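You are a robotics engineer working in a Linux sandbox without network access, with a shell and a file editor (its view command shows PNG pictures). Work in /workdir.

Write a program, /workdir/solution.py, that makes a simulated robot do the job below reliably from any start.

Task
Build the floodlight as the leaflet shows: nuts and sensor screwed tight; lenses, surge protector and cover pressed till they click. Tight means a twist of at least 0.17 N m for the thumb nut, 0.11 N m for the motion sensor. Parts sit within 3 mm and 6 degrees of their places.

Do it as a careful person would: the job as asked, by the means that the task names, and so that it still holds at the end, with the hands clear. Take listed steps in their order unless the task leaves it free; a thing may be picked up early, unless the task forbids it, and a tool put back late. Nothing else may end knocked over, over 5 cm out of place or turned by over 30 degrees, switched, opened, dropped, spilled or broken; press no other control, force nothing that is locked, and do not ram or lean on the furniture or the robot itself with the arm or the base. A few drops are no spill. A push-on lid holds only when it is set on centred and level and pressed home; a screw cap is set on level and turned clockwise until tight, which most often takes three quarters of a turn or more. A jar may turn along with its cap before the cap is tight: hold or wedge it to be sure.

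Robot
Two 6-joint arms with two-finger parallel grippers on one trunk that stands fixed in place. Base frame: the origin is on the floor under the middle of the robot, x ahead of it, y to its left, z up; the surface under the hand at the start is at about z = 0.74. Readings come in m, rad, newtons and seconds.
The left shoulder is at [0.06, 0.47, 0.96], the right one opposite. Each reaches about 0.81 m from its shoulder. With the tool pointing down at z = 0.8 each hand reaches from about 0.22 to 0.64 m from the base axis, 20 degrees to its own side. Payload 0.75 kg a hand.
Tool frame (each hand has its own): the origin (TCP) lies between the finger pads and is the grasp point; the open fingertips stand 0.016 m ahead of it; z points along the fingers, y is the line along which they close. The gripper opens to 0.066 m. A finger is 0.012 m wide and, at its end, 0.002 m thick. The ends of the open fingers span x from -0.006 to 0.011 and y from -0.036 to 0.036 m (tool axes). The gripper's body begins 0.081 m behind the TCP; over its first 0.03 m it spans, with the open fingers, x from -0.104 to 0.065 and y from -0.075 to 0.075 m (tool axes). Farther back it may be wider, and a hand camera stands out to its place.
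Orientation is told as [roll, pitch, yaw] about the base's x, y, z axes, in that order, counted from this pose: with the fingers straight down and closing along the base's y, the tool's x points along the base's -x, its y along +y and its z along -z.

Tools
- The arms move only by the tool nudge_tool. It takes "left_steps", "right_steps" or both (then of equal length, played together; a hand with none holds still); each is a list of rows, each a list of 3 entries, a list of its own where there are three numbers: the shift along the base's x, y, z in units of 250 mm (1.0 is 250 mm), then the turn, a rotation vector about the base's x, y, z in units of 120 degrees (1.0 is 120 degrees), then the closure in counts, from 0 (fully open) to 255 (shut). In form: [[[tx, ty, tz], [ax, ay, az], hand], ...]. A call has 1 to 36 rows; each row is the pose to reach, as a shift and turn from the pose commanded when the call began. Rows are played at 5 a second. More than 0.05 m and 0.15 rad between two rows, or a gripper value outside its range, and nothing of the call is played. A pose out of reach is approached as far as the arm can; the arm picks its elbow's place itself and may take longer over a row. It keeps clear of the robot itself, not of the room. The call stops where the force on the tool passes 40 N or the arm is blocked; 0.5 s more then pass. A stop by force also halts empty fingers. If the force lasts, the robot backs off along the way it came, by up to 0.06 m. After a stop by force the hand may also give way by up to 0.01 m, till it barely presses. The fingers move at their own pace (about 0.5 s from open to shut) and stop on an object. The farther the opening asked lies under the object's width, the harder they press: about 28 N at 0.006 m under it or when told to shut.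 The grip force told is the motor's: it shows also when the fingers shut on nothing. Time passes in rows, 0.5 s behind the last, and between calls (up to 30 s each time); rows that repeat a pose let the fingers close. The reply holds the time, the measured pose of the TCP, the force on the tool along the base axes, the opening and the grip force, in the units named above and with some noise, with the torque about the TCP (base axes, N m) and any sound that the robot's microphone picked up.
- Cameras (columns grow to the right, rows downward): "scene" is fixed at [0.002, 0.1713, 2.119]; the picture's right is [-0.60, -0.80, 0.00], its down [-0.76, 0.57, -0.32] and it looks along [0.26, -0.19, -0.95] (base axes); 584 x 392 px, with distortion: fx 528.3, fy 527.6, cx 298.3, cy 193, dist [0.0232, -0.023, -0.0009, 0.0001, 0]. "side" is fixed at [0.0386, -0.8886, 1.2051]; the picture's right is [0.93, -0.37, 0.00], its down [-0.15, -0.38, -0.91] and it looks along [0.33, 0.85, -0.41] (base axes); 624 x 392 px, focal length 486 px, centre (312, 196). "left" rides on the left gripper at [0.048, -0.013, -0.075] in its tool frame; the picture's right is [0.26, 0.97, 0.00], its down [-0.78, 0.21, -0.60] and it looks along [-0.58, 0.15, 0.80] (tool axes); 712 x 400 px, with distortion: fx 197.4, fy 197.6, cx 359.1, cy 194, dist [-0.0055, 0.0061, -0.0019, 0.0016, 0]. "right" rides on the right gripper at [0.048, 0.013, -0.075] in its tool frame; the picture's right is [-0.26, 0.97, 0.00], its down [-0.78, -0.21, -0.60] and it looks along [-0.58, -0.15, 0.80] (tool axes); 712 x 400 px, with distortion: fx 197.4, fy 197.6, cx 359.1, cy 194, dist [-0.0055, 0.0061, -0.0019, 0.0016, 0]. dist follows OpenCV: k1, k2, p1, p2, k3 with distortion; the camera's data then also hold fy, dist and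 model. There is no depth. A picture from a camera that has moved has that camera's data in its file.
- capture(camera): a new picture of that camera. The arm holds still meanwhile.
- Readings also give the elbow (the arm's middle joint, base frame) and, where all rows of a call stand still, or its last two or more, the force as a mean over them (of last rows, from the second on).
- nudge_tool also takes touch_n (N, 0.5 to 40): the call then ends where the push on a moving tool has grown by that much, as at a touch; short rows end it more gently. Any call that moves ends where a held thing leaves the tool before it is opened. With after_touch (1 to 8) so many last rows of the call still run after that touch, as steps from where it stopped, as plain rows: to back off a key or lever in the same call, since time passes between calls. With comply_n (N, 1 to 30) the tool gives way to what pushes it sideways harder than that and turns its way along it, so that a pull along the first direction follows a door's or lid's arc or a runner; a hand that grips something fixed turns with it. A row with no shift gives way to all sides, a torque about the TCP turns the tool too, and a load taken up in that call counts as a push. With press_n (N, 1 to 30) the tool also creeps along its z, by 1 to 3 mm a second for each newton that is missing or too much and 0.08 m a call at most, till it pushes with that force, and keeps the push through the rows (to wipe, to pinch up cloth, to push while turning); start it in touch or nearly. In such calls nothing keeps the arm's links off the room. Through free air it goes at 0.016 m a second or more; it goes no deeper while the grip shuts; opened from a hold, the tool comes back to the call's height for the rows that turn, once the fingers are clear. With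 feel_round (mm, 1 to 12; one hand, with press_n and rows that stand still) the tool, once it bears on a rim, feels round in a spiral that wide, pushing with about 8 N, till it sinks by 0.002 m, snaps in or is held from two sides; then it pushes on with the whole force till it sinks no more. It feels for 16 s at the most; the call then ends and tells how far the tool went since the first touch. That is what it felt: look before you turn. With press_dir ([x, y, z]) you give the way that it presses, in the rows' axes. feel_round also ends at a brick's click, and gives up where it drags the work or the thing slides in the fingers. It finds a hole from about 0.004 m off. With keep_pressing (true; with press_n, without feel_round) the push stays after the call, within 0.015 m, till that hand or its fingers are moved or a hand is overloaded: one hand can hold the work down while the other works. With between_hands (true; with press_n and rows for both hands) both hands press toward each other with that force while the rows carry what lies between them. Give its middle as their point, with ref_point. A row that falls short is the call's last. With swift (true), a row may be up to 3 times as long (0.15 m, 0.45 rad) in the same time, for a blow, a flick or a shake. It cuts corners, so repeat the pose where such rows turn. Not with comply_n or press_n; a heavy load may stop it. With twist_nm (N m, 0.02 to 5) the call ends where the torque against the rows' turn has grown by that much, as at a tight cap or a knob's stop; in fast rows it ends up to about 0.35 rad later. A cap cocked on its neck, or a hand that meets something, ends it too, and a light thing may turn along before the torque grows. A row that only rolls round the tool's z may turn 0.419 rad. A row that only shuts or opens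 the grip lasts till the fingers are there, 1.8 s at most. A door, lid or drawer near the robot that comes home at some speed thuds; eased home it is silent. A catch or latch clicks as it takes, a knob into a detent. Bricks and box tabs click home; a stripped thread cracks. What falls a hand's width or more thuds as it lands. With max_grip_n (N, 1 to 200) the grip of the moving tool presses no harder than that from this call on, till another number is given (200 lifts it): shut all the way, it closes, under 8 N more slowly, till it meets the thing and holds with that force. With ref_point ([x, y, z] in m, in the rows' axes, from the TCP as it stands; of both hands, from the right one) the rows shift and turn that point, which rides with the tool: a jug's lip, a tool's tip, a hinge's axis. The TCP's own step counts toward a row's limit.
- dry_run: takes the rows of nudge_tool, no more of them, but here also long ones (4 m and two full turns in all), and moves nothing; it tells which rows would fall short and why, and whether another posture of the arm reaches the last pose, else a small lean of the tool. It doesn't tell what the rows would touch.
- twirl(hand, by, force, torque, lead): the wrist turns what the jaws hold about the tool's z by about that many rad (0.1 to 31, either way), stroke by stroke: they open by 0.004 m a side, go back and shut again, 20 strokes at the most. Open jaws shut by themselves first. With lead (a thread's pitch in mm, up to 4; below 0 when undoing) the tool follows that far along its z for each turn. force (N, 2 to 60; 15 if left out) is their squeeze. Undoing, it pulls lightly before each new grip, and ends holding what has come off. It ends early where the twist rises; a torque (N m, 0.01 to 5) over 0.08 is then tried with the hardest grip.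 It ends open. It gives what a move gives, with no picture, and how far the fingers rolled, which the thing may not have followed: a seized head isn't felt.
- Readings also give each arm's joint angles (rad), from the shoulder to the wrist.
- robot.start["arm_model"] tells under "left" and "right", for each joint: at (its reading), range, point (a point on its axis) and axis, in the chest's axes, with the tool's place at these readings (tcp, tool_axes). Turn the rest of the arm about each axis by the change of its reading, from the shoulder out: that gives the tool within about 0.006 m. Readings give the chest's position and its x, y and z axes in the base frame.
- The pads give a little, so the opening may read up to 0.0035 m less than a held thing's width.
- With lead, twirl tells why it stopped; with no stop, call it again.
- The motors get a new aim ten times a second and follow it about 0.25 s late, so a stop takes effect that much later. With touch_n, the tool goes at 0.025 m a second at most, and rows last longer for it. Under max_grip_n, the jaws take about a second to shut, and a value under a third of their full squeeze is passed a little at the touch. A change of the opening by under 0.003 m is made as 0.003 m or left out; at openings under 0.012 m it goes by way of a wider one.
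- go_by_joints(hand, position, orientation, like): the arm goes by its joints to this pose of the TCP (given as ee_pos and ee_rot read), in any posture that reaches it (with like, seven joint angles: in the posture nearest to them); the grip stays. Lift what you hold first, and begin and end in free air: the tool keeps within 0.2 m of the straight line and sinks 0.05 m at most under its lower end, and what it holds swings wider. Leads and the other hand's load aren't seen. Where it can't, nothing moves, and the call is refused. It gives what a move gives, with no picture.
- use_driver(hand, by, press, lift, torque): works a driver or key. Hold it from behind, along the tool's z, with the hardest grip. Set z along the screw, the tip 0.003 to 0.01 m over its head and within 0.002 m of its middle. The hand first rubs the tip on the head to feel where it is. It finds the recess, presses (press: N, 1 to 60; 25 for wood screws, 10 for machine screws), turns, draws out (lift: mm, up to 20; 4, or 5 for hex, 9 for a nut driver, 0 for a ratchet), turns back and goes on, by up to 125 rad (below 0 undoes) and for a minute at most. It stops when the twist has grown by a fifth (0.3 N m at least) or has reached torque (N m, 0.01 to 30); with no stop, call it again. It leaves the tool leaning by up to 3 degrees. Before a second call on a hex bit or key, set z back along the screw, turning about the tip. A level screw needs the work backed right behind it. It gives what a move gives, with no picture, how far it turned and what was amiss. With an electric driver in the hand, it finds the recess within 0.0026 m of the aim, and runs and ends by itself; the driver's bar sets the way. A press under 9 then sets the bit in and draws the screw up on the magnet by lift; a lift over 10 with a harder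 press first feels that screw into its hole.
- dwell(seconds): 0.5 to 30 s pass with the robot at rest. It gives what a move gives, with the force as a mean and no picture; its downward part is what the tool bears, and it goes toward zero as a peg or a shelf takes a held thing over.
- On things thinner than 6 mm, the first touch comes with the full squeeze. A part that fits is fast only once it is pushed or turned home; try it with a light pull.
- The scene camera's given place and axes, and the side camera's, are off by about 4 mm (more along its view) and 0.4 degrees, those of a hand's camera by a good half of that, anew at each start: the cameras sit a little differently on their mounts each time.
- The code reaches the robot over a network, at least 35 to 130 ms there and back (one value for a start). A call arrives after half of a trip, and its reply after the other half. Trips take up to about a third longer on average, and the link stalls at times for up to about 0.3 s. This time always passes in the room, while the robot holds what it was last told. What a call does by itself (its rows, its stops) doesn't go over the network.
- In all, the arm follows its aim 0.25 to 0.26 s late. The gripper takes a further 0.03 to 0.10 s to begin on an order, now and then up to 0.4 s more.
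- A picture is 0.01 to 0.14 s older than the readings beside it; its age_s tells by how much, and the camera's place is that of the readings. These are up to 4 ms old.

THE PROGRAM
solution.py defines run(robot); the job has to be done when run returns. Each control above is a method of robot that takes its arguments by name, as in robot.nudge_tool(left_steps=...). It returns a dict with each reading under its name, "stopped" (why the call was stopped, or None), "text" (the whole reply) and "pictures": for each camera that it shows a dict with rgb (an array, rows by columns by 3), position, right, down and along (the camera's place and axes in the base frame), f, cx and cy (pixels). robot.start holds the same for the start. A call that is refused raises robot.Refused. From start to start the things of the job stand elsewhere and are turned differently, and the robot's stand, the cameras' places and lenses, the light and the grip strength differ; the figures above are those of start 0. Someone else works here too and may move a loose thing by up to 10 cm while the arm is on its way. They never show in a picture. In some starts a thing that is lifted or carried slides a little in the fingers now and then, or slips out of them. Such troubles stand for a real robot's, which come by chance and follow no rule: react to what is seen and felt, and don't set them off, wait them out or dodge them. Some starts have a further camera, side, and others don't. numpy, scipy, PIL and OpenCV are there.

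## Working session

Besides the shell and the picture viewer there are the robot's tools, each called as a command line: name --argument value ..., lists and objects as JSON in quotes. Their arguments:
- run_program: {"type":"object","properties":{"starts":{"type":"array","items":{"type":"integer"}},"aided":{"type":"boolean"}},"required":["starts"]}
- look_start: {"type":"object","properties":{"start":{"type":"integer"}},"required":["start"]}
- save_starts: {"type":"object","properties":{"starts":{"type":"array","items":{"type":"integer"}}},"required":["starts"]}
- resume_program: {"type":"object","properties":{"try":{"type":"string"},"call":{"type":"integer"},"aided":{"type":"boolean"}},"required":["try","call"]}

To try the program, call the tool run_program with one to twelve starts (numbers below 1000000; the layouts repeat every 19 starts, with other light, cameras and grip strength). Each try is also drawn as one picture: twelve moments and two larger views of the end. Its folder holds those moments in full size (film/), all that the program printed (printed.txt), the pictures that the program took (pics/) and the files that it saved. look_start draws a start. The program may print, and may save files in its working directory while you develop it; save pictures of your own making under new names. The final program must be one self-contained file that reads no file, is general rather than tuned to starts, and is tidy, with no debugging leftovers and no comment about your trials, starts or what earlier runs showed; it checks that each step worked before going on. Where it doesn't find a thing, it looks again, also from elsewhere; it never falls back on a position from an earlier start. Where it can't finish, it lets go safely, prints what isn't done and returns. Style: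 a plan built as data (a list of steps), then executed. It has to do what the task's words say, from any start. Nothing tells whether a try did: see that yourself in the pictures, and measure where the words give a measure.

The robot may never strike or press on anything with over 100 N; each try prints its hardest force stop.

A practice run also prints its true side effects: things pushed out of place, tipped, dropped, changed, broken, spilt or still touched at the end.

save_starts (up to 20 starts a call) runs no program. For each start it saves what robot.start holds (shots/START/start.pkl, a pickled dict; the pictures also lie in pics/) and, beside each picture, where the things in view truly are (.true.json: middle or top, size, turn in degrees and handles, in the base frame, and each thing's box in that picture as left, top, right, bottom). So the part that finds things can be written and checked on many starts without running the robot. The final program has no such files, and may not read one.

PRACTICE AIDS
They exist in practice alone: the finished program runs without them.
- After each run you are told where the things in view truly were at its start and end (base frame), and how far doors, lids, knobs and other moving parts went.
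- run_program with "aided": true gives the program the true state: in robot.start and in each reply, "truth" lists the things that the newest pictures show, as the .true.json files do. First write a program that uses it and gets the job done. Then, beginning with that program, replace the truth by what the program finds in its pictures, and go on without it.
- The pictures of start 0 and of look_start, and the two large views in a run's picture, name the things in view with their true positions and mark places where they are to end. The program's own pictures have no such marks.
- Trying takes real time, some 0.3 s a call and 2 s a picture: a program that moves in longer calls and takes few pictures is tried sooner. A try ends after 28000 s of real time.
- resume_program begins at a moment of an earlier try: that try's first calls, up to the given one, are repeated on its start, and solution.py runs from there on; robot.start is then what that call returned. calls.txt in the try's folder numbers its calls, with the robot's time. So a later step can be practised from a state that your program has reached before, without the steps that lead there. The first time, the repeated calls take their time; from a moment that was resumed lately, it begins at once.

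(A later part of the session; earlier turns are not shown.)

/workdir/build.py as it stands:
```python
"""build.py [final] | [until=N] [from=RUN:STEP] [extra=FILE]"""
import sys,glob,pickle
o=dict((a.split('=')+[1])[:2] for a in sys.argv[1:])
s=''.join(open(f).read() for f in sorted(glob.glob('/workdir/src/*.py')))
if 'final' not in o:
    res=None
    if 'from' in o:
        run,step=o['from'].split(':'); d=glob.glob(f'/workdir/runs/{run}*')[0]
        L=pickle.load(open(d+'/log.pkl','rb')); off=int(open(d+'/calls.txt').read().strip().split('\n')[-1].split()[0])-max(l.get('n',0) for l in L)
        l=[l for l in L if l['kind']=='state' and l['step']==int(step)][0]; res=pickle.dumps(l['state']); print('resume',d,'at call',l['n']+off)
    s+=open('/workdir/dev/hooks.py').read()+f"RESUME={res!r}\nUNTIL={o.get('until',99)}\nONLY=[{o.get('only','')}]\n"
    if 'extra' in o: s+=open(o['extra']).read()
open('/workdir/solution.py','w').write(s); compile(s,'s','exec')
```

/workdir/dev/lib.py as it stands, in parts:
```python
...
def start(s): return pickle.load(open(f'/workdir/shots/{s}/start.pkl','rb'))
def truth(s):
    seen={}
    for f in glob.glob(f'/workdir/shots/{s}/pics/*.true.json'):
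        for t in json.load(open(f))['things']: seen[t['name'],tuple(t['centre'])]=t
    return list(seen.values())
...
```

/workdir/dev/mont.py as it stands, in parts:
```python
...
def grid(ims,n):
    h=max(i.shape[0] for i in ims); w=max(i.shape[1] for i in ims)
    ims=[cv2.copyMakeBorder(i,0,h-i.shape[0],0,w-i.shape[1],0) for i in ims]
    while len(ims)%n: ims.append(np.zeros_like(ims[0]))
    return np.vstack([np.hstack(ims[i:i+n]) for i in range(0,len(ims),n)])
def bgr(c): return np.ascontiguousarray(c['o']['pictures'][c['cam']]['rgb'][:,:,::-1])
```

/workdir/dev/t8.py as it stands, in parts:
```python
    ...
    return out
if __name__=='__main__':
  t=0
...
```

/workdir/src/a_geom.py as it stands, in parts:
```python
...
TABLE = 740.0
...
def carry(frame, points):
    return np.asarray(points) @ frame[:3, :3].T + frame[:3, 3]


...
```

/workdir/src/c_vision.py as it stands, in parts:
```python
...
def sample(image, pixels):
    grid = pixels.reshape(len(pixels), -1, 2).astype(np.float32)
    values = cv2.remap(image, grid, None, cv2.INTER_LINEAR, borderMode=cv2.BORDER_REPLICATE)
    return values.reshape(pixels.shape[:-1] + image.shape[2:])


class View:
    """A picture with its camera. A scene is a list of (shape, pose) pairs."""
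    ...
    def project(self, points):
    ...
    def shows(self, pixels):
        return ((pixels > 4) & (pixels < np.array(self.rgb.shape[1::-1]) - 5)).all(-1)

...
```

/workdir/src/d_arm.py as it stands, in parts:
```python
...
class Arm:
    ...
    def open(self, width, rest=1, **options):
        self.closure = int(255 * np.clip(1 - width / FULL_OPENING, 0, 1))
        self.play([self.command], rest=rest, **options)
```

```bash
cd /workdir && ./lg 022_start2 0 99 "turn" | cut -c1-200;  ./lg 022_start4 0 99 "xxx" | cut -c1-200
```

```text
 26 50.4 STEP 0 motion sensor
 26 50.4 PICK motion sensor [350. -174. 740.] right lean 0.00 yaw 52.00 cost 0.24
 27 55.5 mv l [297. 601. 1012.] miss [-3. 0.7 1.7 0.3 -0.7 0.3] e [-7 5 15 1 -7 -4]
 28 58.7 mv r [349. -179. 818.] miss [1. -1.9 0.2 -0.2 0.2 -0.3] e [-5 5 2 0 6 0]
 29 58.7 fit SENSOR_SHAPE 0.90 [1.62 0.7 1.08 -0.06 0.02 -0. ]
 29 58.7 found [351.71 -174.44 741.08] true [-1.7 0.4 -1.1 0. -38. ]
 30 59.9 mv r [355. -173. 796.] miss [2.8 0.9 0.4 0.1 -0.2 0.2] e [-1 9 7 -2 2 -5]
 31 59.9 fit SENSOR_SHAPE 0.95 [-0.22 -0.25 1.52 -0.09 0.02 -0. ]
 31 59.9 found [351.38 -174.5 741.52] true [-1.4 0.5 -1.5 0. -38. ]
 32 61.7 mv r [353. -173. 766.] miss [2. 1.1 0.6 0.1 -0.2 -0. ] e [-2 6 -2 -1 1 -1]
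 33 62.5 st [0.1 -0.3 -0.3 -0.1] e [-1 4 1 -5 -1 6] F [2 2 4]
 34 63.8 open (0,) 30.80 33.10
 34 63.8 PUT [276. 12. 740.]
 35 66.4 mv r [275. 12. 773.] miss [-0.9 0.6 -0.4 0.1 -0.1 0.1] e [2 4 7 -1 -5 1]
 36 67.1 st 1 [-2. -2.1 5.3 0.1] e [2 10 3 -1 5 1] F [-4 -6 3] z 5.3 true [-1. 1.1 -0.3 0. -30. ]
 37 68.1 st 1 [-1.5 -1.3 0.6 0.1] e [2 1 6 -1 6 1] F [0 -2 8] z 0.6 true [-0.5 1.3 -0.6 0. -30. ]
 38 68.9 st 1 [-1.5 -1.2 0.6 0.1] e [2 2 5 -1 5 1] F [-6 -11 8] z 0.6 true [-0.5 1.2 -0.6 0. -30. ]
 39 69.6 st 4 [-1.3 -1. 0.6 0.1] e [2 -4 1 -1 5 1] F [-3 -6 10] z 0.6 true [-0.7 1. -0.6 0. -30. ]
 40 71.8 open (38,) 37.60 0.10
 41 73.6 mv r [274. 12. 802.] miss [-0.3 0.4 -2.4 -0.1 0.1 0.1] e [-1 39 13 0 -1 -1]
 41 73.6 PICK motion sensor [276. 12. 740.] left lean 0.00 yaw -60.00 cost 0.71
 42 77.9 mv r [299. -600. 1010.] miss [-1. -0.5 -0.2 -0.1 -0.5 0.1] e [-3 15 12 2 -9 -6]
 43 81.7 mv l [272. 19. 817.] miss [-2.4 3.8 -1.5 0.9 0.3 0.1] e [2 4 11 -1 11 3]
 44 81.7 fit SENSOR_SHAPE 0.88 [1.44 -1.59 1.05 -0.03 -0. -0. ]
 44 81.7 found [273.96 12.66 741.05] true [0. -0.7 -1.1 0. -30. ]
 45 83.0 mv l [275. 14. 796.] miss [0.6 0.9 1.1 0.4 0.2 0.1] e [-3 6 10 0 12 0]
 46 83.0 fit SENSOR_SHAPE 0.90 [-0.03 -0.01 1.44 -0.05 -0.02 -0. ]
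 46 83.0 found [273.98 12.68 741.44] true [0. -0.7 -1.4 0. -30. ]
 47 84.7 mv l [274. 15. 763.] miss [-0.3 2.5 -2.4 0.8 0.3 0.1] e [-1 11 2 -1 11 0]
 48 85.5 st [0.8 -0.3 0.5 0.2] e [-1 18 3 -3 4 4] F [1 -2 1]
 49 86.2 st [0.8 -0.3 0.5 0.2] e [-1 18 3 -6 2 8] F [2 -2 0]
 50 87.0 st [0.6 -0.1 0.2 0.2] e [-1 18 5 -8 -2 11] F [4 -7 0]
 51 88.4 open (0,) 30.80 32.90
 52 90.8 mv l [463. 19. 824.] miss [2.6 1.3 -1.1 -1.3 -0.9 0.1] e [-6 11 7 4 1 -5]
 53 90.8 fit body 0.91 [-0.37 0.11 0.43 0.08 0.07 -0.03]
 53 90.8 fit SENSOR_SHAPE 0.90 [-0.17 -0.2 0.69 -0.02 0. 0. ]
 53 90.8 held [0.4 0.17 20.01] part [41.11 -70.89 64.18 0.4 -1.89 -134.98] true [0.3 -0.2 -3.2 2. -14. ]
 54 92.4 mv l [460. 20. 808.] miss [0.5 2. -3.3 -0.7 -0.7 -0. ] e [-3 12 1 -2 4 -3]
 55 92.4 fit body 0.87 [0.12 -0.09 0.44 0.08 0.09 -0.01]
 55 92.4 fit SENSOR_SHAPE 0.94 [0. 0.01 0.07 -0. 0.04 0. ]
 55 92.4 held [0.39 0.16 19.94] part [38.48 -70.26 48.43 0.39 -1.08 -135.06] true [0.8 0.3 -3.4 1. -15. ]
 56 93.7 st [-1. 1. -4.1 -0. ] e [-2 12 0 -2 6 -2] F [-6 5 3] z 41.6 true [0.2 -0. -2.6 1. -15. ]
 57 94.9 st [-0.6 -0.1 -3.5 -0. ] e [-1 44 -7 -2 8 -2] F [17 -19 -3] z 42.3 true [0.8 0.2 -3.3 1. -15. ]
 58 95.7 st [0.4 -0.8 1.1 -0. ] e [-2 36 -14 1 12 -4] F [-8 10 -2] z 46.9 true [-0.2 -0.2 -2.9 1. -14. ]
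 59 96.6 st [-0.8 0.4 -6.7 -0. ] e [-1 19 15 0 -13 -3] F [13 -14 -1] z 39.1 true [1.1 -0.4 -3.1 0. -14. ]
 60 97.8 st [-1.8 0.5 0.8 -0.1] e [0 44 -6 -1 8 -4] F [6 -8 -5] z 46.5 true [1. -0.5 -3.5 1. -14. ]
 61 98.8 st [-3.3 1.1 -6.2 -0.1] e [2 18 21 2 -7 -3] F [-18 20 -6] z 39.6 true [1.6 -1.1 -2.6 0. -14. ]
 62 99.9 st [0.1 -0.5 1.7 0.1] e [2 43 -2 1 5 0] F [18 -20 -4] z 47.4 true [1.1 -0.5 -3.4 1. -14. ]
 63 101.5 st 1 [0.7 -0.6 1.1 0.1] e [2 -2 2 -1 1 2] F [-14 14 9] z 41.8 true [0.6 -0.4 -3.8 4. -13. ]
 64 102.3 st 1 [1.3 -1.1 10. 0.1] e [2 -1 -5 -1 4 2] F [8 -10 12] z 41.2 true [1. -0.9 -5.2 7. -13. ]
 65 103.1 st 1 [1.3 -1.4 9.7 0.1] e [2 -7 -1 0 3 1] F [4 -5 12] z 40.9 true [0.9 -0.5 -4.9 8. -13. ]
 66 103.9 st 4 [1.7 -2.1 7.8 0.1] e [2 -14 5 0 -11 2] F [12 -14 12] z 39.1 true [0.6 -0.9 -5.1 12. -10. ]
 67 104.6 st 1 [1.2 -1.7 8.1 0.1] e [2 -5 7 0 -7 2] F [-12 13 8] z 39.3 true [1.1 -1.2 -5.3 12. -10. ]
 68 105.4 st 4 [0.8 -1.5 8. -0. ] e [3 -15 9 0 -10 0] F [10 -13 14] z 39.3 true [1.4 -1.5 -5.3 12. -11. ]
 69 106.7 st 0 [-1.5 1.4 2.8 -0. ] e [3 28 -12 1 15 0] F [7 -9 1] z 42.1 true [1.2 -1. -6.1 12. -11. ]
 84 121.5 open (47,) 47.50 0.00
 85 122.4 st [-0.9 0.8 1. -0. ] e [2 6 10 2 2 -1] F [-3 3 3] z 34.9 true [20.7 -37.4 -21.9 110. -115. ]
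 87 126.0 fit body 0.74 [-0.46 0.81 1.48 -0.35 -0.07 0.03]
 88 127.6 st [1.1 0. -2.1 -0. ] e [-4 42 -1 -2 3 -7] F [9 -10 -4] z 36.8 true [23.2 -33. -22.8 109. -151. ]
 89 128.5 st [-2. 1.4 -9.5 -0. ] e [-2 20 23 -2 -10 -7] F [-2 3 -2] z 29.4 true [26.4 -34.4 -15.4 109. -151. ]
 90 129.7 st [-1.1 -0.3 -1.7 -0. ] e [-2 43 7 0 0 -7] F [1 -1 -6] z 37.2 true [25.4 -32.7 -23.2 109. -151. ]
 91 130.7 st [-0.1 0. -3.3 -0. ] e [-2 21 10 -1 -3 -7] F [12 -12 0] z 35.6 true [24.5 -33. -21.6 109. -151. ]
 92 131.6 st [-0. -0.3 1.8 0.4] e [-2 39 -4 0 9 0] F [16 -20 -3] z 40.7 true [24.4 -32.7 -26.7 109. -151. ]
 93 132.6 st 0 [-1. 1.1 -6.7 0. ] e [-1 19 19 -1 -7 1] F [-7 7 -2] z 34.0 true [25.3 -33.8 -20. 109. -151. ]
 94 133.8 open (0,) 11.00 32.80
 94 133.8 TROUBLE the motion sensor isn't in the fingers
 94 133.8 Traceback (most recent call last):
 File "solution.py", line 1131, in run
 try: (_resume if RESUME else _run)(Spy(robot))
 ~~~~~~~~~~~~~~~~~~~~~~~~~~~~~^^^^^^^^^^^^
 File "solution.py", line 1048, in run
 job.carry_out(step)
 ~~~~~~~~~~~~~^^^^^^
 File "solution.py", line 1080, in g
 r=f(self,*a,**k)
 File "solution.py", line 1026, in carry_out
 getattr(self, step.fastening)(step)
 ~~~~~~~~~~~~~~~~~~~~~~~~~~~~~^^^^^^
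 File "solution.py", line 1005, in screw
 self.regrip(step.kind)
 ~~~~~~~~~~~^^^^^^^^^^^
 File "solution.py", line 998, in regrip
 self.check_grip()
 ~~~~~~~~~~~~~~~^^
 File "solution.py", line 860, in check_grip
 raise Trouble(f"the {self.held.kind.name} isn't in the fingers")
<run_path>.Trouble: the motion sensor isn't in the fingers

 26 50.8 STEP 0 motion sensor
 26 50.8 PICK motion sensor [414. -323. 740.] right lean 0.00 yaw 29.00 cost 0.16
 27 56.0 mv l [297. 599. 1011.] miss [-3. -1.4 1.5 0.2 -0.5 -0. ] e [0 3 15 1 -2 -2]
 28 58.5 mv r [411. -326. 818.] miss [0.2 -1.4 0.2 -0.1 0.3 -0.2] e [-4 5 2 1 6 -1]
 29 58.5 fit SENSOR_SHAPE 0.88 [0.57 0.31 1.16 -0.04 0.02 0. ]
 29 58.5 found [414.55 -323.35 741.16] true [-0.5 0.3 -1.2 0. -106. ]
 30 59.8 mv r [416. -324. 796.] miss [1.1 -1. 0.9 -0.1 -0.1 0. ] e [-2 4 13 -2 3 -1]
 31 59.8 fit SENSOR_SHAPE 0.92 [0.01 -0.15 1.39 -0.06 0.02 0. ]
 31 59.8 found [414.42 -323.42 741.39] true [-0.4 0.4 -1.4 0. -106. ]
 32 61.5 mv r [416. -324. 766.] miss [2. -0.4 1.5 0. -0.4 -0.1] e [-2 2 2 -3 -2 3]
 33 62.3 st [-0.4 0. -0.1 -0.2] e [1 4 3 -7 0 11] F [1 0 5]
 34 63.6 open (0,) 30.80 33.00
 34 63.6 PUT [276. 36. 740.]
 35 67.0 mv r [274. 35. 773.] miss [-1.3 -0.2 -0.6 0. -0.2 0.1] e [3 2 13 -3 -7 2]
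 36 67.8 st 1 [-1.4 -0.3 9.6 0.1] e [3 0 13 -3 -10 3] F [2 4 4] z 9.6 true [0.4 -0.7 -1.6 1. -75. ]
 37 68.6 st 1 [-2.5 -3.3 1.9 0.1] e [3 10 10 -2 1 2] F [-6 -13 3] z 1.9 true [0.5 -0.7 -1.9 1. -75. ]
 38 69.4 st 1 [-1.9 -2. 2. 0.1] e [3 -1 9 -3 6 2] F [-4 -10 8] z 2.0 true [-0.1 0. -2. 1. -75. ]
 39 70.1 st 4 [-1.4 -0.8 2.1 0.4] e [3 -6 3 -3 3 -2] F [-6 -14 10] z 2.1 true [0.4 -0.2 -2.1 0. -74. ]
 40 71.9 open (38,) 37.60 0.10
 41 73.7 mv r [274. 34. 802.] miss [0. -0.1 -3.6 -0.1 0.1 0. ] e [-2 41 14 1 -2 -1]
 41 73.7 PICK motion sensor [276. 36. 740.] left lean 0.00 yaw -60.00 cost 0.54
 42 78.2 mv r [296. -599. 1012.] miss [-3.8 0.5 1.7 -0.3 -0.5 -0.1] e [-2 3 17 -1 -4 -2]
 43 82.0 mv l [272. 42. 817.] miss [-2.1 3. -1.7 0.7 0.6 -0.3] e [0 6 8 4 10 -7]
 44 82.0 fit SENSOR_SHAPE 0.93 [2.64 0.58 1.31 -0.06 -0.01 0. ]
 44 82.0 found [274. 34.17 741.31] true [1. 0.8 -1.3 0. -74. ]
 45 83.2 mv l [274. 35. 796.] miss [0.1 0.5 0.4 0.1 0.3 0.1] e [-4 5 14 4 6 -3]
 46 83.2 fit SENSOR_SHAPE 0.94 [-0.04 -0.08 1.72 -0.09 -0.02 0. ]
 46 83.2 found [273.99 34.26 741.72] true [1. 0.7 -1.7 0. -74. ]
 47 84.9 mv l [274. 34. 766.] miss [0.4 -0.3 1.1 -0.2 -0. 0.1] e [-1 2 4 1 -1 1]
 48 85.7 st [0.2 0.2 0.4 0.1] e [-1 3 6 0 -2 2] F [1 -1 4]
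 49 87.0 open (0,) 30.60 32.70
 50 89.4 mv l [458. 23. 816.] miss [-1.9 4.8 -9.4 0.7 0.4 0.2] e [-2 6 34 -3 -9 1]
 51 89.4 fit body 0.66 [3.85 -4.03 4.21 -0.65 -0.86 0.19]
 51 89.4 fit SENSOR_SHAPE 0.98 [0.31 -0.35 1. -0.07 0.04 0. ]
 51 89.4 held [0.02 -0.31 19.45] part [31.67 -62.47 55.96 -0.22 1.12 -135.03] true [-1.7 2.4 -7. 1. -59. ]
 52 91.1 mv l [465. 15. 814.] miss [1.2 0.4 -2.6 -0.2 -0.1 -0. ] e [-2 24 -13 1 15 -3]
 53 91.1 fit body 0.89 [-2.87 2.53 0.86 -0.02 -0.02 -0.08]
 53 91.1 fit SENSOR_SHAPE 0.95 [0.04 -0.08 0.22 -0.03 0.02 0. ]
 53 91.1 held [0.11 -0.35 19.23] part [42.37 -73.36 54.64 0.8 -1.45 -134.91] true [-1.5 1.8 -3.6 2. -59. ]
 54 92.8 st [-0.6 -0.3 -7.3 0.1] e [0 2 19 -2 -8 1] F [9 -13 8] z 39.1 true [-0.5 1.7 -3.1 0. -58. ]
 55 94.2 st [-0.6 -0.1 -0.4 -0. ] e [1 47 -4 -3 8 1] F [3 -3 -5] z 46.0 true [-0.5 1.6 -4. 1. -58. ]
 56 95.3 st [-1.5 0.7 -5.4 -0.1] e [2 16 19 -3 -6 0] F [-13 16 -2] z 41.0 true [-0.6 0.8 -3. 0. -58. ]
 57 96.5 st [-1.1 0.2 -0.3 -0.1] e [2 44 2 0 6 -2] F [18 -22 -4] z 46.1 true [0.9 -0.8 0.9 1. -58. ]
 58 97.5 st [0.5 -1.6 4.1 0. ] e [2 9 10 2 0 -1] F [-14 16 2] z 50.5 true [-0.6 1.1 -3.5 1. -58. ]
 59 98.3 st [0.7 -1.7 3.7 -0. ] e [1 8 -9 5 10 -2] F [-24 28 4] z 50.1 true [-0.8 2.1 -3.1 1. -58. ]
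 60 99.0 st [0.4 1. -3.3 -0.1] e [1 4 5 0 1 -4] F [-20 21 4] z 43.1 true [-0.5 1.4 -3.1 0. -58. ]
 61 99.9 st 1 [-0.3 0.3 0.4 -0.1] e [2 2 3 -3 3 -3] F [-10 12 5] z 41.8 true [0.2 1.2 -2.8 0. -58. ]
 62 100.7 st 1 [-0.7 -0.4 7.3 0.1] e [3 -1 3 -1 4 1] F [2 -4 10] z 39.2 true [-0.4 1.8 -3.2 0. -58. ]
 63 101.4 st 1 [-0.7 -0.5 7.2 0.1] e [3 -5 3 -1 8 1] F [3 -3 12] z 39.1 true [-0.4 1.9 -3.1 0. -58. ]
 64 102.2 st 4 [-0.5 -0.6 7. 0. ] e [3 -14 3 -1 4 0] F [9 -12 17] z 38.9 true [-0.6 2.1 -2.9 0. -58. ]
 65 103.2 TEXT nudge_tool stopped in row 3 (left hand): the force on the tool passed its limit at 40 N (the readings are from after the stop); the commanded pose is now the measured one ['stops so far
 65 103.2 TROUBLE the left arm has stopped: stopped in row 3 (left hand): the force on the tool passed its limit at 40 N (the readings are from after the stop); the commanded pose is now the measured 
 65 103.2 Traceback (most recent call last):
 File "solution.py", line 1131, in run
 try: (_resume if RESUME else _run)(Spy(robot))
 ~~~~~~~~~~~~~~~~~~~~~~~~~~~~~^^^^^^^^^^^^
 File "solution.py", line 1048, in run
 job.carry_out(step)
 ~~~~~~~~~~~~~^^^^^^
 File "solution.py", line 1080, in g
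 r=f(self,*a,**k)
 File "solution.py", line 1026, in carry_out
 getattr(self, step.fastening)(step)
 ~~~~~~~~~~~~~~~~~~~~~~~~~~~~~^^^^^^
 File "solution.py", line 1002, in screw
 arm.bear(0)
 ~~~~~~~~^^^
 File "solution.py", line 613, in bear
 self.steer(self.tool, (0, 0, 0), gain=0, slack=1, force=force)
 ~~~~~~~~~~^^^^^^^^^^^^^^^^^^^^^^^^^^^^^^^^^^^^^^^^^^^^^^^^^^^^
 File "solution.py", line 1080, in g
 r=f(self,*a,**k)
 File "solution.py", line 608, in steer
 self.play([self.aim + lead + self.load], step=8, rest=int(force > 5))
 ~~~~~~~~~^^^^^^^^^^^^^^^^^^^^^^^^^^^^^^^^^^^^^^^^^^^^^^^^^^^^^^^^^^^^
 File "solution.py", line 1080, in g
 r=f(self,*a,**k)
 File "solution.py", line 575, in play
 raise Trouble(f"the {self.name} arm has stopped: {reply['stopped'] or 'out of reach'}")
<run_path>.Trouble: the left arm has stopped: stopped in row 3 (left hand): the force on the tool passed its limit at 40 N (the readings are from after the stop); the commanded pose is now the measure
```

```bash
cd /workdir
grep "floodlight body" layouts.txt | head -19 | awk '{print $3,$4}' | sort | uniq -c; cat dev/mont.py; cat > dev/o1.py <<'E'
from lib import *
def ortho(view,z=TABLE+12,s=2.0,X=(150,760),Y=(-640,640)):
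    xs=np.arange(X[1],X[0],-s); ys=np.arange(Y[1],Y[0],-s)
    P=np.stack(np.broadcast_arrays(xs[:,None],ys[None,:],z),-1)
    px=view.project(P); im=sample(view.rgb,px); im[~view.shows(px)]=0
    return im
if __name__=='__main__':
    ims=[]
    for s in map(int,sys.argv[1:]):
        v=View(start(s)['pictures']['scene']); im=ortho(v).astype(np.uint8)[:,:,::-1].copy(); cv2.putText(im,str(s),(5,20),0,.7,(0,255,255),2); ims.append(im)
    cv2.imwrite('/workdir/v/a.png',np.vstack([np.hstack(ims[i:i+3]) for i in range(0,len(ims),3)]))
E
cd dev && python o1.py 0 1 2 3 4 5 6 7 8 9 10 11
```

```text
      1 [0.372, -0.051,
      1 [0.372, -0.101,
      6 [0.422, -0.001,
      1 [0.422, -0.051,
      1 [0.422, -0.101,
      2 [0.422, 0.049,
      7 [0.422, 0.099,
import sys,pickle,cv2,numpy as np
def caps(run):
    L=pickle.load(open(run+'/log.pkl','rb')); return [l for l in L if l['kind']=='cap']
def grid(ims,n):
    h=max(i.shape[0] for i in ims); w=max(i.shape[1] for i in ims)
    ims=[cv2.copyMakeBorder(i,0,h-i.shape[0],0,w-i.shape[1],0) for i in ims]
    while len(ims)%n: ims.append(np.zeros_like(ims[0]))
    return np.vstack([np.hstack(ims[i:i+n]) for i in range(0,len(ims),n)])
def bgr(c): return np.ascontiguousarray(c['o']['pictures'][c['cam']]['rgb'][:,:,::-1])
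```

View /workdir/v/a.png

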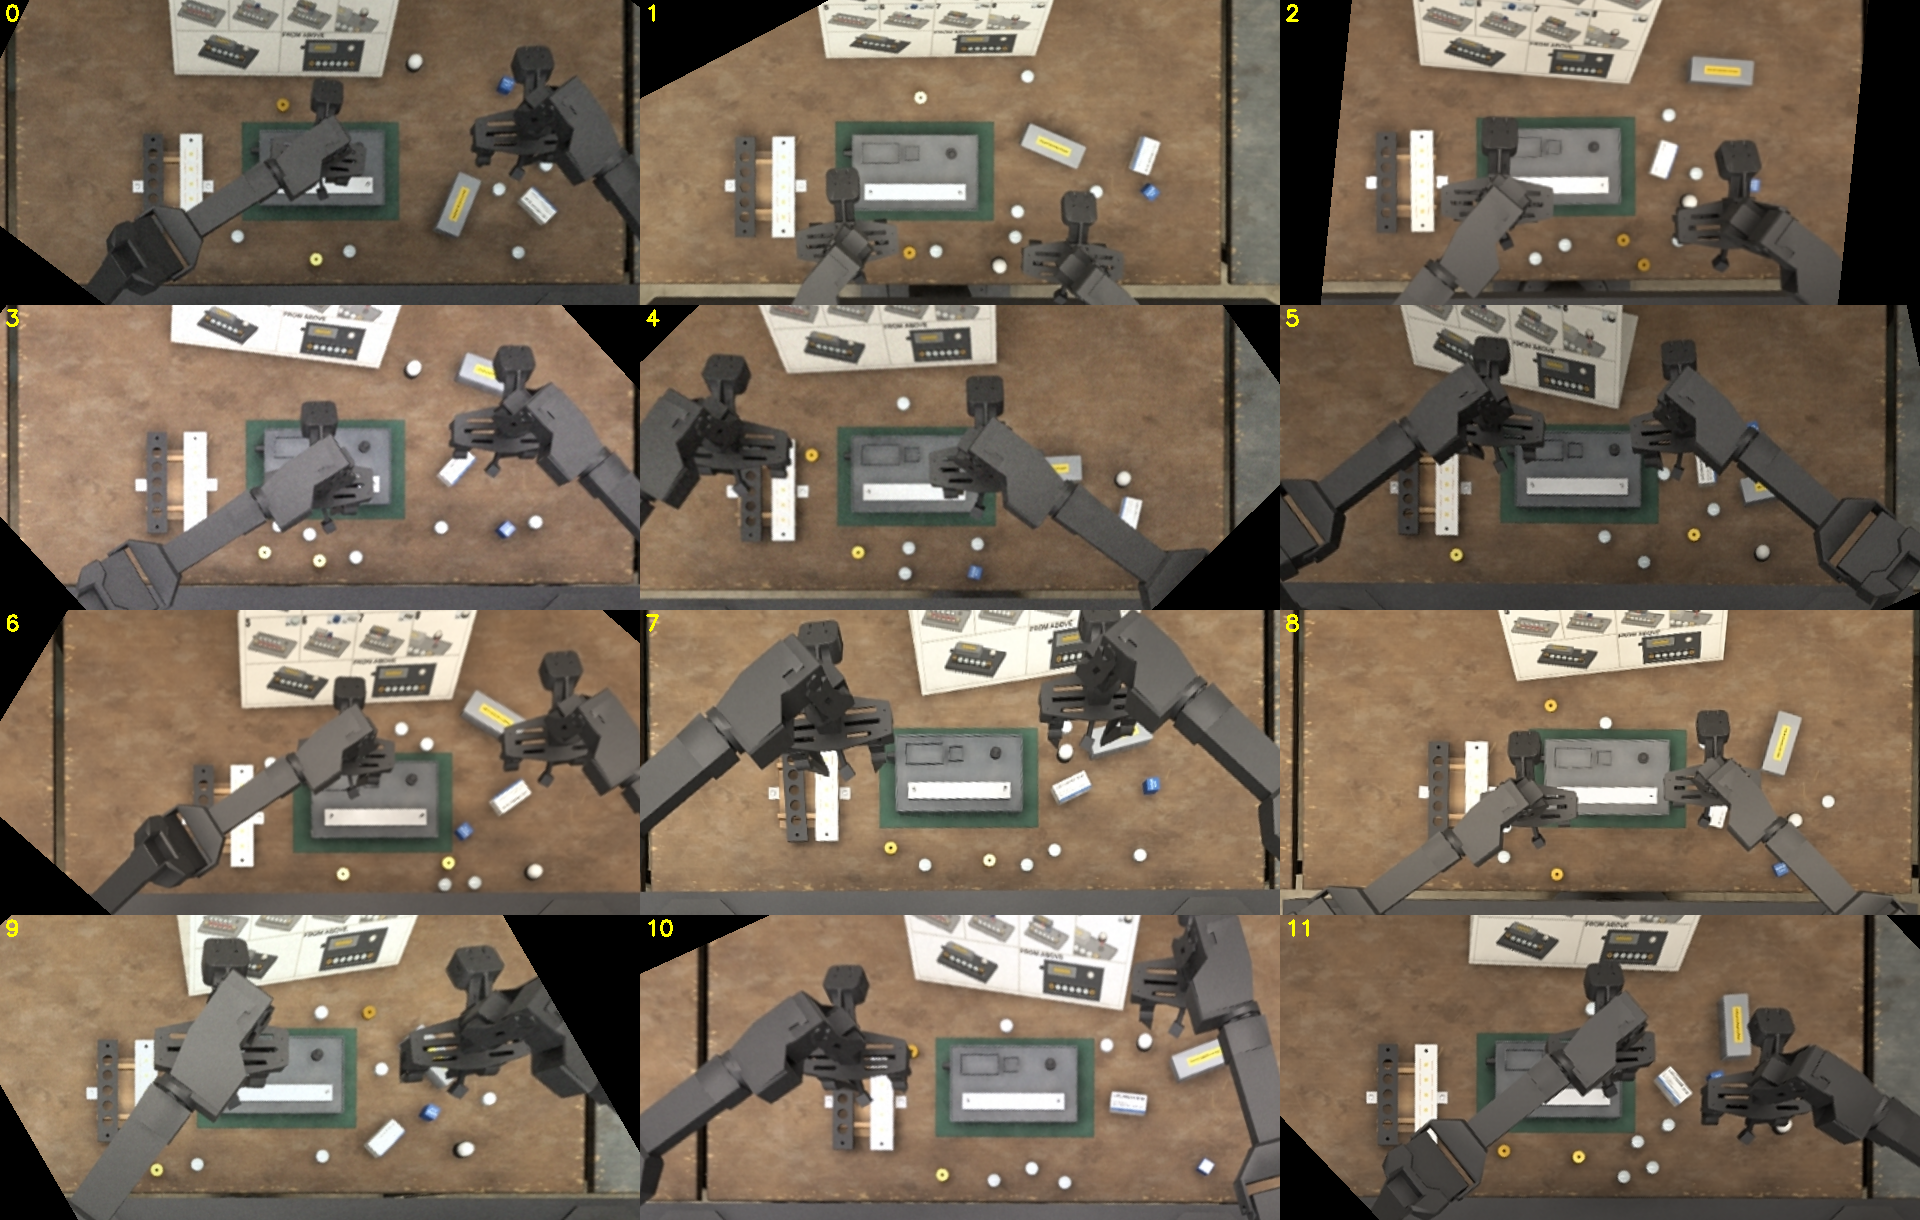

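```bash
cd /workdir && cat > dev/o2.py <<'E'
from lib import *
from o1 import ortho
# close-ups of each kind in all scene pictures
rows=[]
for name in ['thumb nut','frosted lens','surge protector','motion sensor']:
  ims=[]
  for s in range(0,59):
    v=View(start(s)['pictures']['scene'])
    for t in [t for t in truth(s) if t['name']==name][:1]:
        x,y,z=np.array(t['centre'])*1000
        im=ortho(v,TABLE+16,1.,(x-32,x+32),(y-32,y+32))[:64,:64]; ims.append(im.astype(np.uint8)[:,:,::-1])
  rows.append(grid(ims[:56],28))
cv2.imwrite('/workdir/v/a.png',np.vstack(rows))
P=np.array([start(s)['pictures']['scene']['position'] for s in range(59)]); print(P.min(0),P.max(0))
print(sum('side' in start(s)['pictures'] for s in range(59)))
for s in range(59):
    v=View(start(s)['pictures']['scene'])
    out=[t['name'] for t in truth(s) if not v.shows(v.project(np.array(t['centre'])*1000))]
    n=len([t for t in truth(s) if t['name'] not in('leaflet','open polybag')])
    if out or n!=14: print(s,n,out,end='; ')
E
cd dev && python o2.py
```

```text
[-0.17 -0.37  1.63] [0.75 0.38 2.2 ]
59
18 14 ['leaflet']; 37 14 ['leaflet']; 
```

View /workdir/v/a.png

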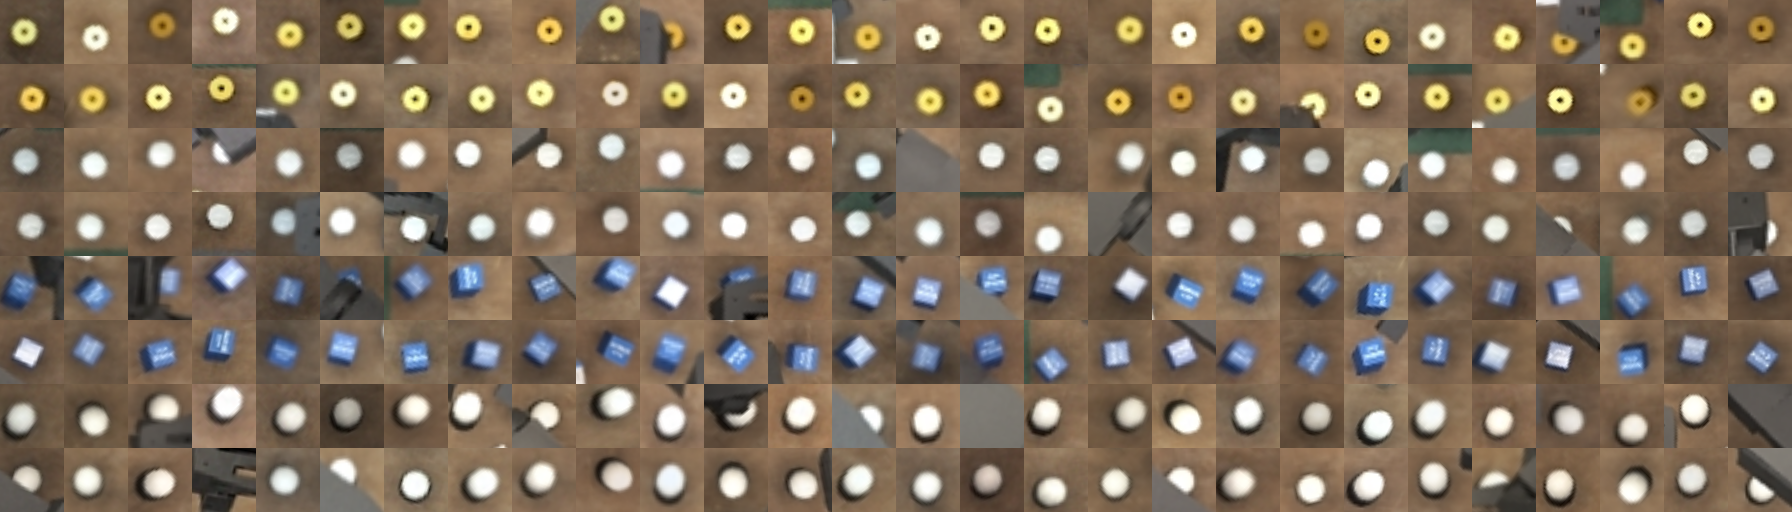

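```bash
cd /workdir && cat > dev/o3.py <<'E'
from lib import *
# top views of the labelled parts from hand pictures
ims=[]
for run,shape,h in (('020','COVER_SHAPE',30),('020','DRIVER_SHAPE',22),('019','SURGE_SHAPE',24),('014','BOARD_SHAPE',3)):
    L=pickle.load(open(glob.glob(f'/workdir/runs/{run}*')[0]+'/log.pkl','rb')); C={l['n']:l for l in L if l['kind']=='call'}
    f=[l for l in L if l['kind']=='fit' and l['shape']==shape][0]
    v=View(list(C[f['n']]['o']['pictures'].values())[0]); v.pose=f['cam']
    xs=np.arange(-35,35,.25); ys=np.arange(-110,110,.25)
    P=carry(f['pose'],np.stack(np.broadcast_arrays(xs[:,None],ys[None,:],h),-1)); im=sample(v.rgb,v.project(P)).astype(np.uint8)[:,:,::-1].copy()
    for y in range(-110,110,10):
        for x in range(-30,35,10): cv2.circle(im,((y+110)*4,(x+35)*4),1 if x or y else 3,(0,0,255),-1)
    ims.append(im)
cv2.imwrite('/workdir/v/a.png',grid(ims,2))
E
cd dev && python o3.py
```

```text
(no output)
```

View /workdir/v/a.png

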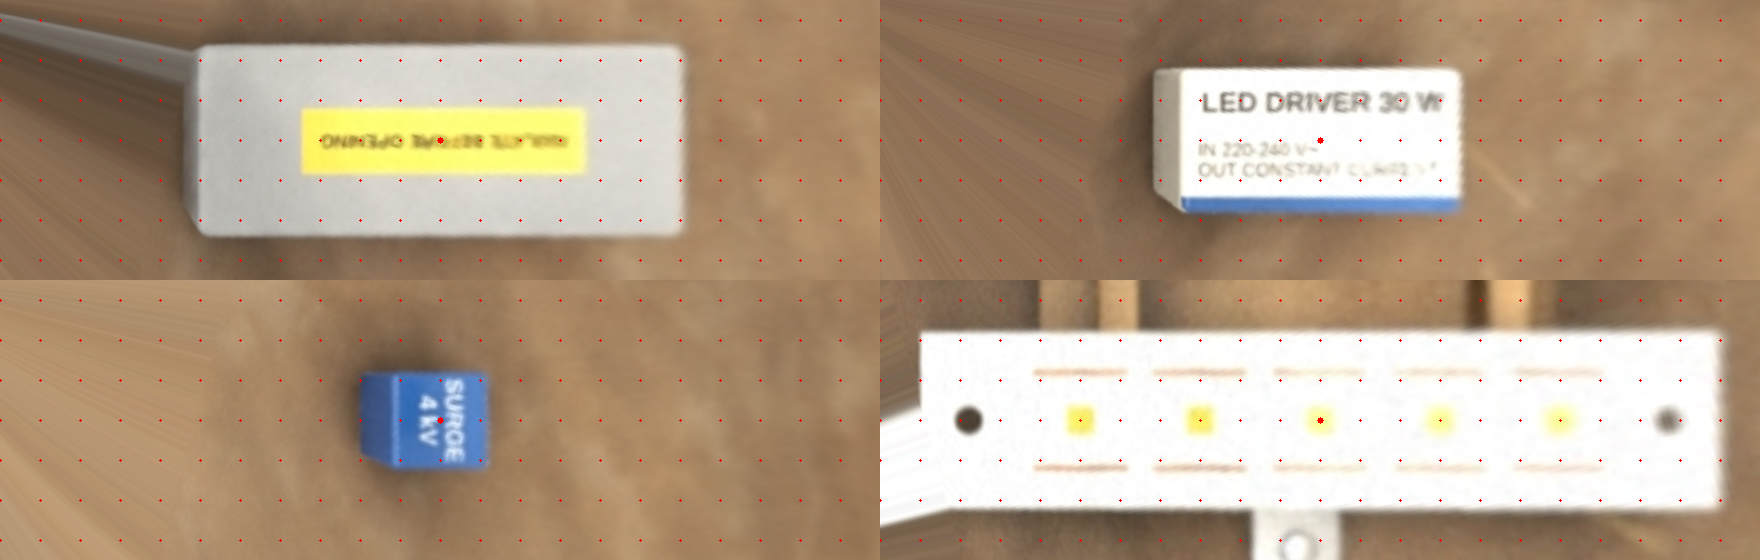

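```bash
cd /workdir && grep -h "DONE" runs/0{14,19,20}*/log.txt | cut -c1-120; grep -h "held" runs/020*/log.txt | tail -1; grep turn runs/022_start1/log.txt | tail -8 | sed -e 's/  */ /g'; grep -c turn runs/022_start1/log.txt; cat shots/0/pics/*scene*.true.json | head -c 1500
```

```text
  51   81.7 DONE diode board true [  0.  -1.   0.   0. -90.]
  83  120.0 DONE lens plate true [  0.   0.   0.   0. -90.]
  21  636.1 DONE lens true [1.6 0.  0.  0.  1. ]
  59  681.5 DONE surge protector true [ 1.5 -0.2  0.   0.   1. ]
  27  712.6 DONE lamp driver true [ 1.1 -0.7  0.   0.  90. ]
  39  731.4   held [ 4.4   0.6  29.89] part [38.27 49.36 54.86  0.94 -0.36  0.12] true [  0.8  -0.9  -0.9   1.  -89. ]
 175 225.5 turn 17.52 33.20 tq -0.01 e [ 8. 36. -16. 5. 25. 5.] [-0.3, -0.16, 0.06] [ 12.36 -2.57 -19.81] [ -8.9 -0.8 0.2 0. -53. ]
 176 226.5 turn 17.72 32.70 tq 0.01 e [ 8. 30. -4. 5. 17. 6.] [0.47, 0.36, 0.05] [ 12.74 -3.6 -19.8 ] [ -8.9 -0.8 0.2 0. -64. ]
 177 227.5 turn 17.92 33.30 tq -0.01 e [ 7. 30. -4. 5. 18. 5.] [-0.03, -0.05, 0.08] [ 12.7 -4.73 -19.78] [ -7.9 -0.8 0.2 0. -76. ]
 178 228.5 turn 18.12 33.10 tq 0.04 e [ 7. 30. -5. 4. 21. 10.] [-0.07, 0.07, 0.09] [ 12.24 -6.01 -19.79] [ -7.9 -0.8 0.2 0. -87. ]
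 179 229.5 turn 18.32 32.90 tq 0.12 e [ 6. 36. -16. 0. 27. 17.] [0.15, 0.13, 0.11] [ 10.96 -6.61 -19.93] [ -6.9 -0.8 0.2 0. -98. ]
 180 230.6 turn 18.38 33.10 tq 0.14 e [ 6. 36. -16. 0. 27. 19.] [0.2, -0.2, 0.18] [ 10.73 -7.01 -19.93] [ -6.9 -0.8 0.2 0. -101. ]
 181 231.6 turn 18.44 33.30 tq 0.19 e [ 7. 34. -13. -1. 24. 24.] [0.16, -0.26, 0.23] [ 10.55 -7.12 -19.93] [ -6.9 -0.8 0.2 0. -104. ]
 182 232.6 turn 18.50 33.00 tq 0.23 e [ 6. 35. -15. 0. 27. 28.] [0.15, -0.26, 0.19] [ 10.31 -7.74 -19.83] [ -6.9 -0.8 0.2 0. -107. ]
96
{"time_s": 0.0, "things": [{"name": "diode board", "centre": [0.392, 0.252, 0.757], "size": [0.2, 0.044, 0.003], "yaw": 0.0, "tilt": 0, "foot_top_z": [0.756, 0.759], "box": [155, 232, 197, 286]}, {"name": "lens plate", "centre": [0.392, 0.328, 0.759], "size": [0.2, 0.04, 0.006], "yaw": 0.0, "tilt": 0, "foot_top_z": [0.756, 0.762], "box": [131, 249, 185, 311]}, {"name": "lamp driver", "centre": [0.348, -0.447, 0.751], "size": [0.07, 0.036, 0.022], "yaw": 45.0, "tilt": 0, "foot_top_z": [0.74, 0.762], "box": [384, 126, 410, 143]}, {"name": "thumb nut", "centre": [0.241, 0.001, 0.746], "size": [0.025, 0.025, 0.013], "yaw": -111.0, "tilt": 0, "foot_top_z": [0.74, 0.753], "box": [289, 251, 298, 261]}, {"name": "thumb nut", "centre": [0.553, 0.067, 0.746], "size": [0.025, 0.025, 0.013], "yaw": -136.0, "tilt": 0, "foot_top_z": [0.74, 0.753], "box": [203, 177, 212, 186]}, {"name": "frosted lens", "centre": [0.288, 0.159, 0.749], "size": [0.024, 0.024, 0.018], "yaw": 27.0, "tilt": 0, "foot_top_z": [0.74, 0.758], "box": [229, 272, 239, 282]}, {"name": "frosted lens", "centre": [0.382, -0.37, 0.749], "size": [0.024, 0.024, 0.018], "yaw": 159.0, "tilt": 0, "foot_top_z": [0.74, 0.758], "box": [364, 136, 372, 145]}, {"name": "frosted lens", "centre": [0.253, -0.408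, 0.749], "size": [0.024, 0.024, 0.018], "yaw": 67.0, "tilt": 0, "foot_top_z": [0.74, 0.758], "box": [403, 162, 412, 171]}, {"name": "frosted lens", "centre": [0.257, -0.066, 0.749], "size": [0.024, 0.024, 0.018], "yaw": 4.0, "til
```

```bash
cd /workdir && ./lg 022_start1 0 99 "turn|mv|found" | tail -n +24 | cut -c1-150; cat dev/t5.py dev/t6.py
```

```text
 49 85.2 st 4 [-0.2 -1. 5.4 -0.1] e [2 -11 -22 1 28 2] F [1 -1 22] z 36.4 true [-2.7 -1.2 -0.4 0. -125. ]
 50 86.2 st 1 [-0.1 -1.1 5.3 -0.1] e [2 -6 -17 1 28 2] F [2 -3 19] z 36.3 true [-2.8 -1.1 -0.3 0. -125. ]
 51 87.0 st 4 [-0.2 -1. 5.1 -0.1] e [2 -15 -16 1 25 2] F [-12 14 20] z 36.2 true [-2.7 -1.2 -0.2 0. -125. ]
 52 88.2 st 0 [0.1 -0. 0.1 0.1] e [2 24 -20 1 22 4] F [7 -8 7] z 36.3 true [-2.8 -1.2 -0.3 0. -125. ]
 68 105.1 open (47,) 47.40 0.10
 70 109.0 fit body 0.89 [-1.1 -1.5 0.31 -0.01 0.03 -0.23]
 71 110.4 st [2.1 0.1 1.9 -0. ] e [1 46 -19 -3 15 -2] F [11 -13 -3] z 41.2 true [-2.5 -3. -5.2 0. 79. ]
 72 111.8 st [-3.2 4. -13.5 0.1] e [2 18 36 -4 -18 0] F [-1 1 -3] z 25.8 true [2.9 -6.9 10.2 0. 79. ]
 73 113.1 st [0.9 -0.8 1.1 0.1] e [1 46 -8 -1 9 1] F [-2 3 -4] z 40.4 true [-1.3 -2. -4.4 0. 79. ]
 74 114.5 st [0.2 -0.1 -1.4 0.1] e [1 20 0 -2 3 2] F [-10 12 1] z 37.9 true [-0.5 -2.8 -1.9 0. 79. ]
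 75 115.3 st 0 [0.3 -0.4 2.4 -0. ] e [0 20 -7 -1 9 2] F [-4 5 2] z 40.3 true [-0.8 -2.4 -4.3 0. 79. ]
 76 117.1 open (0,) 30.70 33.20
 104 146.1 open (47,) 47.40 0.00
 105 147.2 st [-0.2 1.6 -7.2 -0. ] e [-2 47 -1 -3 2 0] F [3 -5 -6] z 32.1 true [1. -3.8 1.9 0. 125. ]
 106 148.0 st [-0.2 1.8 -6.1 0.1] e [-2 41 7 -4 -4 1] F [20 -22 -5] z 33.2 true [1. -4. 0.8 0. 125. ]
 107 148.9 st [-1.3 -0.5 -0.3 -0.1] e [0 40 -3 -4 4 1] F [-2 3 -5] z 39.0 true [2.1 -1.7 -5. 0. 125. ]
 109 152.5 fit body 0.90 [-0.08 -0.19 0.2 -0.03 -0.03 -0.07]
 110 154.0 st [-1.2 0.4 -5.6 -0.1] e [0 21 26 3 -12 -6] F [3 -3 -3] z 31.3 true [-2. -1.1 2.7 0. 125. ]
 111 155.1 st [3.5 -3.6 14.7 -0.1] e [0 43 -39 1 28 -7] F [5 -6 0] z 51.8 true [-6.8 3. -17.8 0. 125. ]
 112 156.7 st [-3.2 2.8 -9.3 0.3] e [1 0 23 1 -10 0] F [-12 14 3] z 27.6 true [0.1 -3.6 6.4 0. 125. ]
 113 158.4 st [0.1 0.3 1.5 0. ] e [1 37 11 -1 -4 -1] F [12 -14 -5] z 38.5 true [-3.3 -1. -4.5 0. 125. ]
 114 159.4 st 0 [2. -1.9 7. -0. ] e [0 23 -19 0 14 -2] F [-8 9 2] z 45.5 true [-5.5 1. -11.5 0. 125. ]
 115 161.1 open (0,) 29.20 32.60
 143 189.9 open (47,) 47.00 0.00
 144 191.1 st [-1.6 3.4 -14.7 -0.1] e [-3 9 15 -4 -7 2] F [13 -15 5] z 22.2 true [-0.7 -6.5 10.8 0. 176. ]
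 145 192.5 st [1.4 -1.5 1. -0.2] e [-3 51 -43 -3 30 -1] F [-8 9 -1] z 37.9 true [-3.8 -1.6 -4.9 0. 176. ]
 147 196.2 fit body 0.87 [0.53 -0.46 -0.04 0.05 0.13 0.01]
 148 197.9 st [-3.4 2.6 -12.8 0.1] e [-2 12 6 2 0 1] F [-14 17 2] z 12.2 true [5.5 -7.2 20.8 0. 176. ]
 149 199.1 st [-1. 1.8 -8.8 -0. ] e [-2 49 -9 0 10 0] F [0 0 -6] z 16.3 true [2.9 -6.3 16.7 0. 176. ]
 150 199.9 st [-1.1 1.5 -8.8 -0. ] e [-1 48 -8 -3 7 1] F [19 -20 -4] z 16.3 true [2.9 -6. 16.7 0. 176. ]
 151 200.9 st [-1. 1.5 -7. -0. ] e [-2 47 -12 -4 10 1] F [-2 3 -4] z 18.1 true [2.8 -6. 14.9 0. 176. ]
 152 201.7 st [-1.5 2.2 -8.3 -0. ] e [-2 45 -5 -4 6 0] F [13 -15 -5] z 16.8 true [3.4 -6.7 16.2 0. 176. ]
 153 202.5 st [0.1 0.1 -2.2 -0. ] e [-2 48 -24 -4 16 1] F [-4 6 -3] z 22.8 true [1.7 -4.5 10.2 0. 176. ]
 154 203.8 st 0 [-1.9 1.9 -11.8 0.3] e [-2 19 18 -3 -7 5] F [9 -10 -1] z 11.1 true [3.8 -6.5 21.9 0. 176. ]
 155 205.0 open (0,) 30.70 33.00
 184 234.8 open (38,) 37.70 0.20
 186 236.4 fit body 0.67 [-3.05 0.02 -0.01 -0.21 0.1 -1.16]
 186 236.4 fit SENSOR_SHAPE 0.80 [0.04 0.03 2.09 -0.57 0.33 -0. ]
 186 236.4 DONE motion sensor true [-1.3 -1.1 0. 0. -107. ]
from lib import *
import time
class R: 
    start=start(0)
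    def capture(s,camera): return s.o
r=R()
C=[c for c in caps('runs/003_start0') if c['tag']=='body']
B=level(422,-10,740)
def setq(a,c):
    v=View(c['o']['pictures'][a.name]); e=a.errors; a.errors=e*0; a.joints=a.solve(v.pose@inverse(a.mount)); a.errors=e; r.o=c['o']
A={}
if __name__=='__main__':
  for n in ('left','right'):
    a=Arm(r,n); out=[]; t=time.time()
    for c in C:
        if c['cam']!=n: continue
        setq(a,c); v=a.look(); f=v.fit(BODY_SHAPE+MAT_SHAPE,B,a.doubt(v,B)); out.append(f.score)
    print(n,np.array(out),time.time()-t)
for n in ('left','right'):
    a=A[n]=Arm(r,n); k=0
    for c in [c for c in C if c['cam']==n][::4]:
        setq(a,c); v=a.look(); f=v.fit(BODY_SHAPE+MAT_SHAPE,B,a.doubt(v,B)+spread(1,1,1,.3,.3,.3))
        if f.score>.6: a.calibrate(v,f,B)
        if __name__=='__main__': print(n,'%.2f'%f.score,twist(inverse(B)@f.pose)*[1,1,1,57,57,57],a.errors[:6]/DEG,a.errors[6:9],a.mount[:3,:3]@a.errors[9:12])
from t5 import *
SH={'diode board':BOARD_SHAPE,'lens plate':PLATE_SHAPE,'thumb nut':NUT_SHAPE,'frosted lens':LENS_SHAPE,'surge protector':SURGE_SHAPE,'lamp driver':DRIVER_SHAPE,'gear cover':COVER_SHAPE,'motion sensor':SENSOR_SHAPE}
T=[(t['name'],level(t['centre'][0]*1000,t['centre'][1]*1000,t['foot_top_z'][0]*1000,(t['yaw']+90)*DEG)) for t in truth(0) if t['name'] in SH]
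ims=[];OBS=[]
for c in [c for c in caps('runs/005_start0') if c['tag']=='side']+[c for c in caps('runs/002_start0') if c['tag']=='part']:
    a=A[c['cam']]
    try: setq(a,c)
    except Trouble: continue
    v=a.look()
    for n,F in T:
        d=np.linalg.norm(F[:3,3]-v.pose[:3,3]); px=v.project(F[:3,3]+[0,0,8])
        if d>(200 if 'r' not in n[-2:] else 240) or not v.shows(px): continue
        f=v.fit(SH[n],F,spread(4,4,2,.5,.5,2)); e=v.edges(SH[n],f.pose,[])
        if len(e.points)<20: continue
        OBS.append((n,v,f.pose))
        if __name__=='__main__':
            print(n,int(d),'%.2f'%f.score,difference(f.pose,F)*[1,1,1,57,57,57])
            w=int(max(np.ptp(e.pixels,axis=0))*1.3+6); w=min(w,399)
            ims.append(draw(v,[(SH[n],f.pose)],sc=330/w,crop=(*(e.pixels.min(0)+e.pixels.max(0))/2,w,w)))
if __name__=='__main__': cv2.imwrite('v/a.png',grid(ims,6))
```

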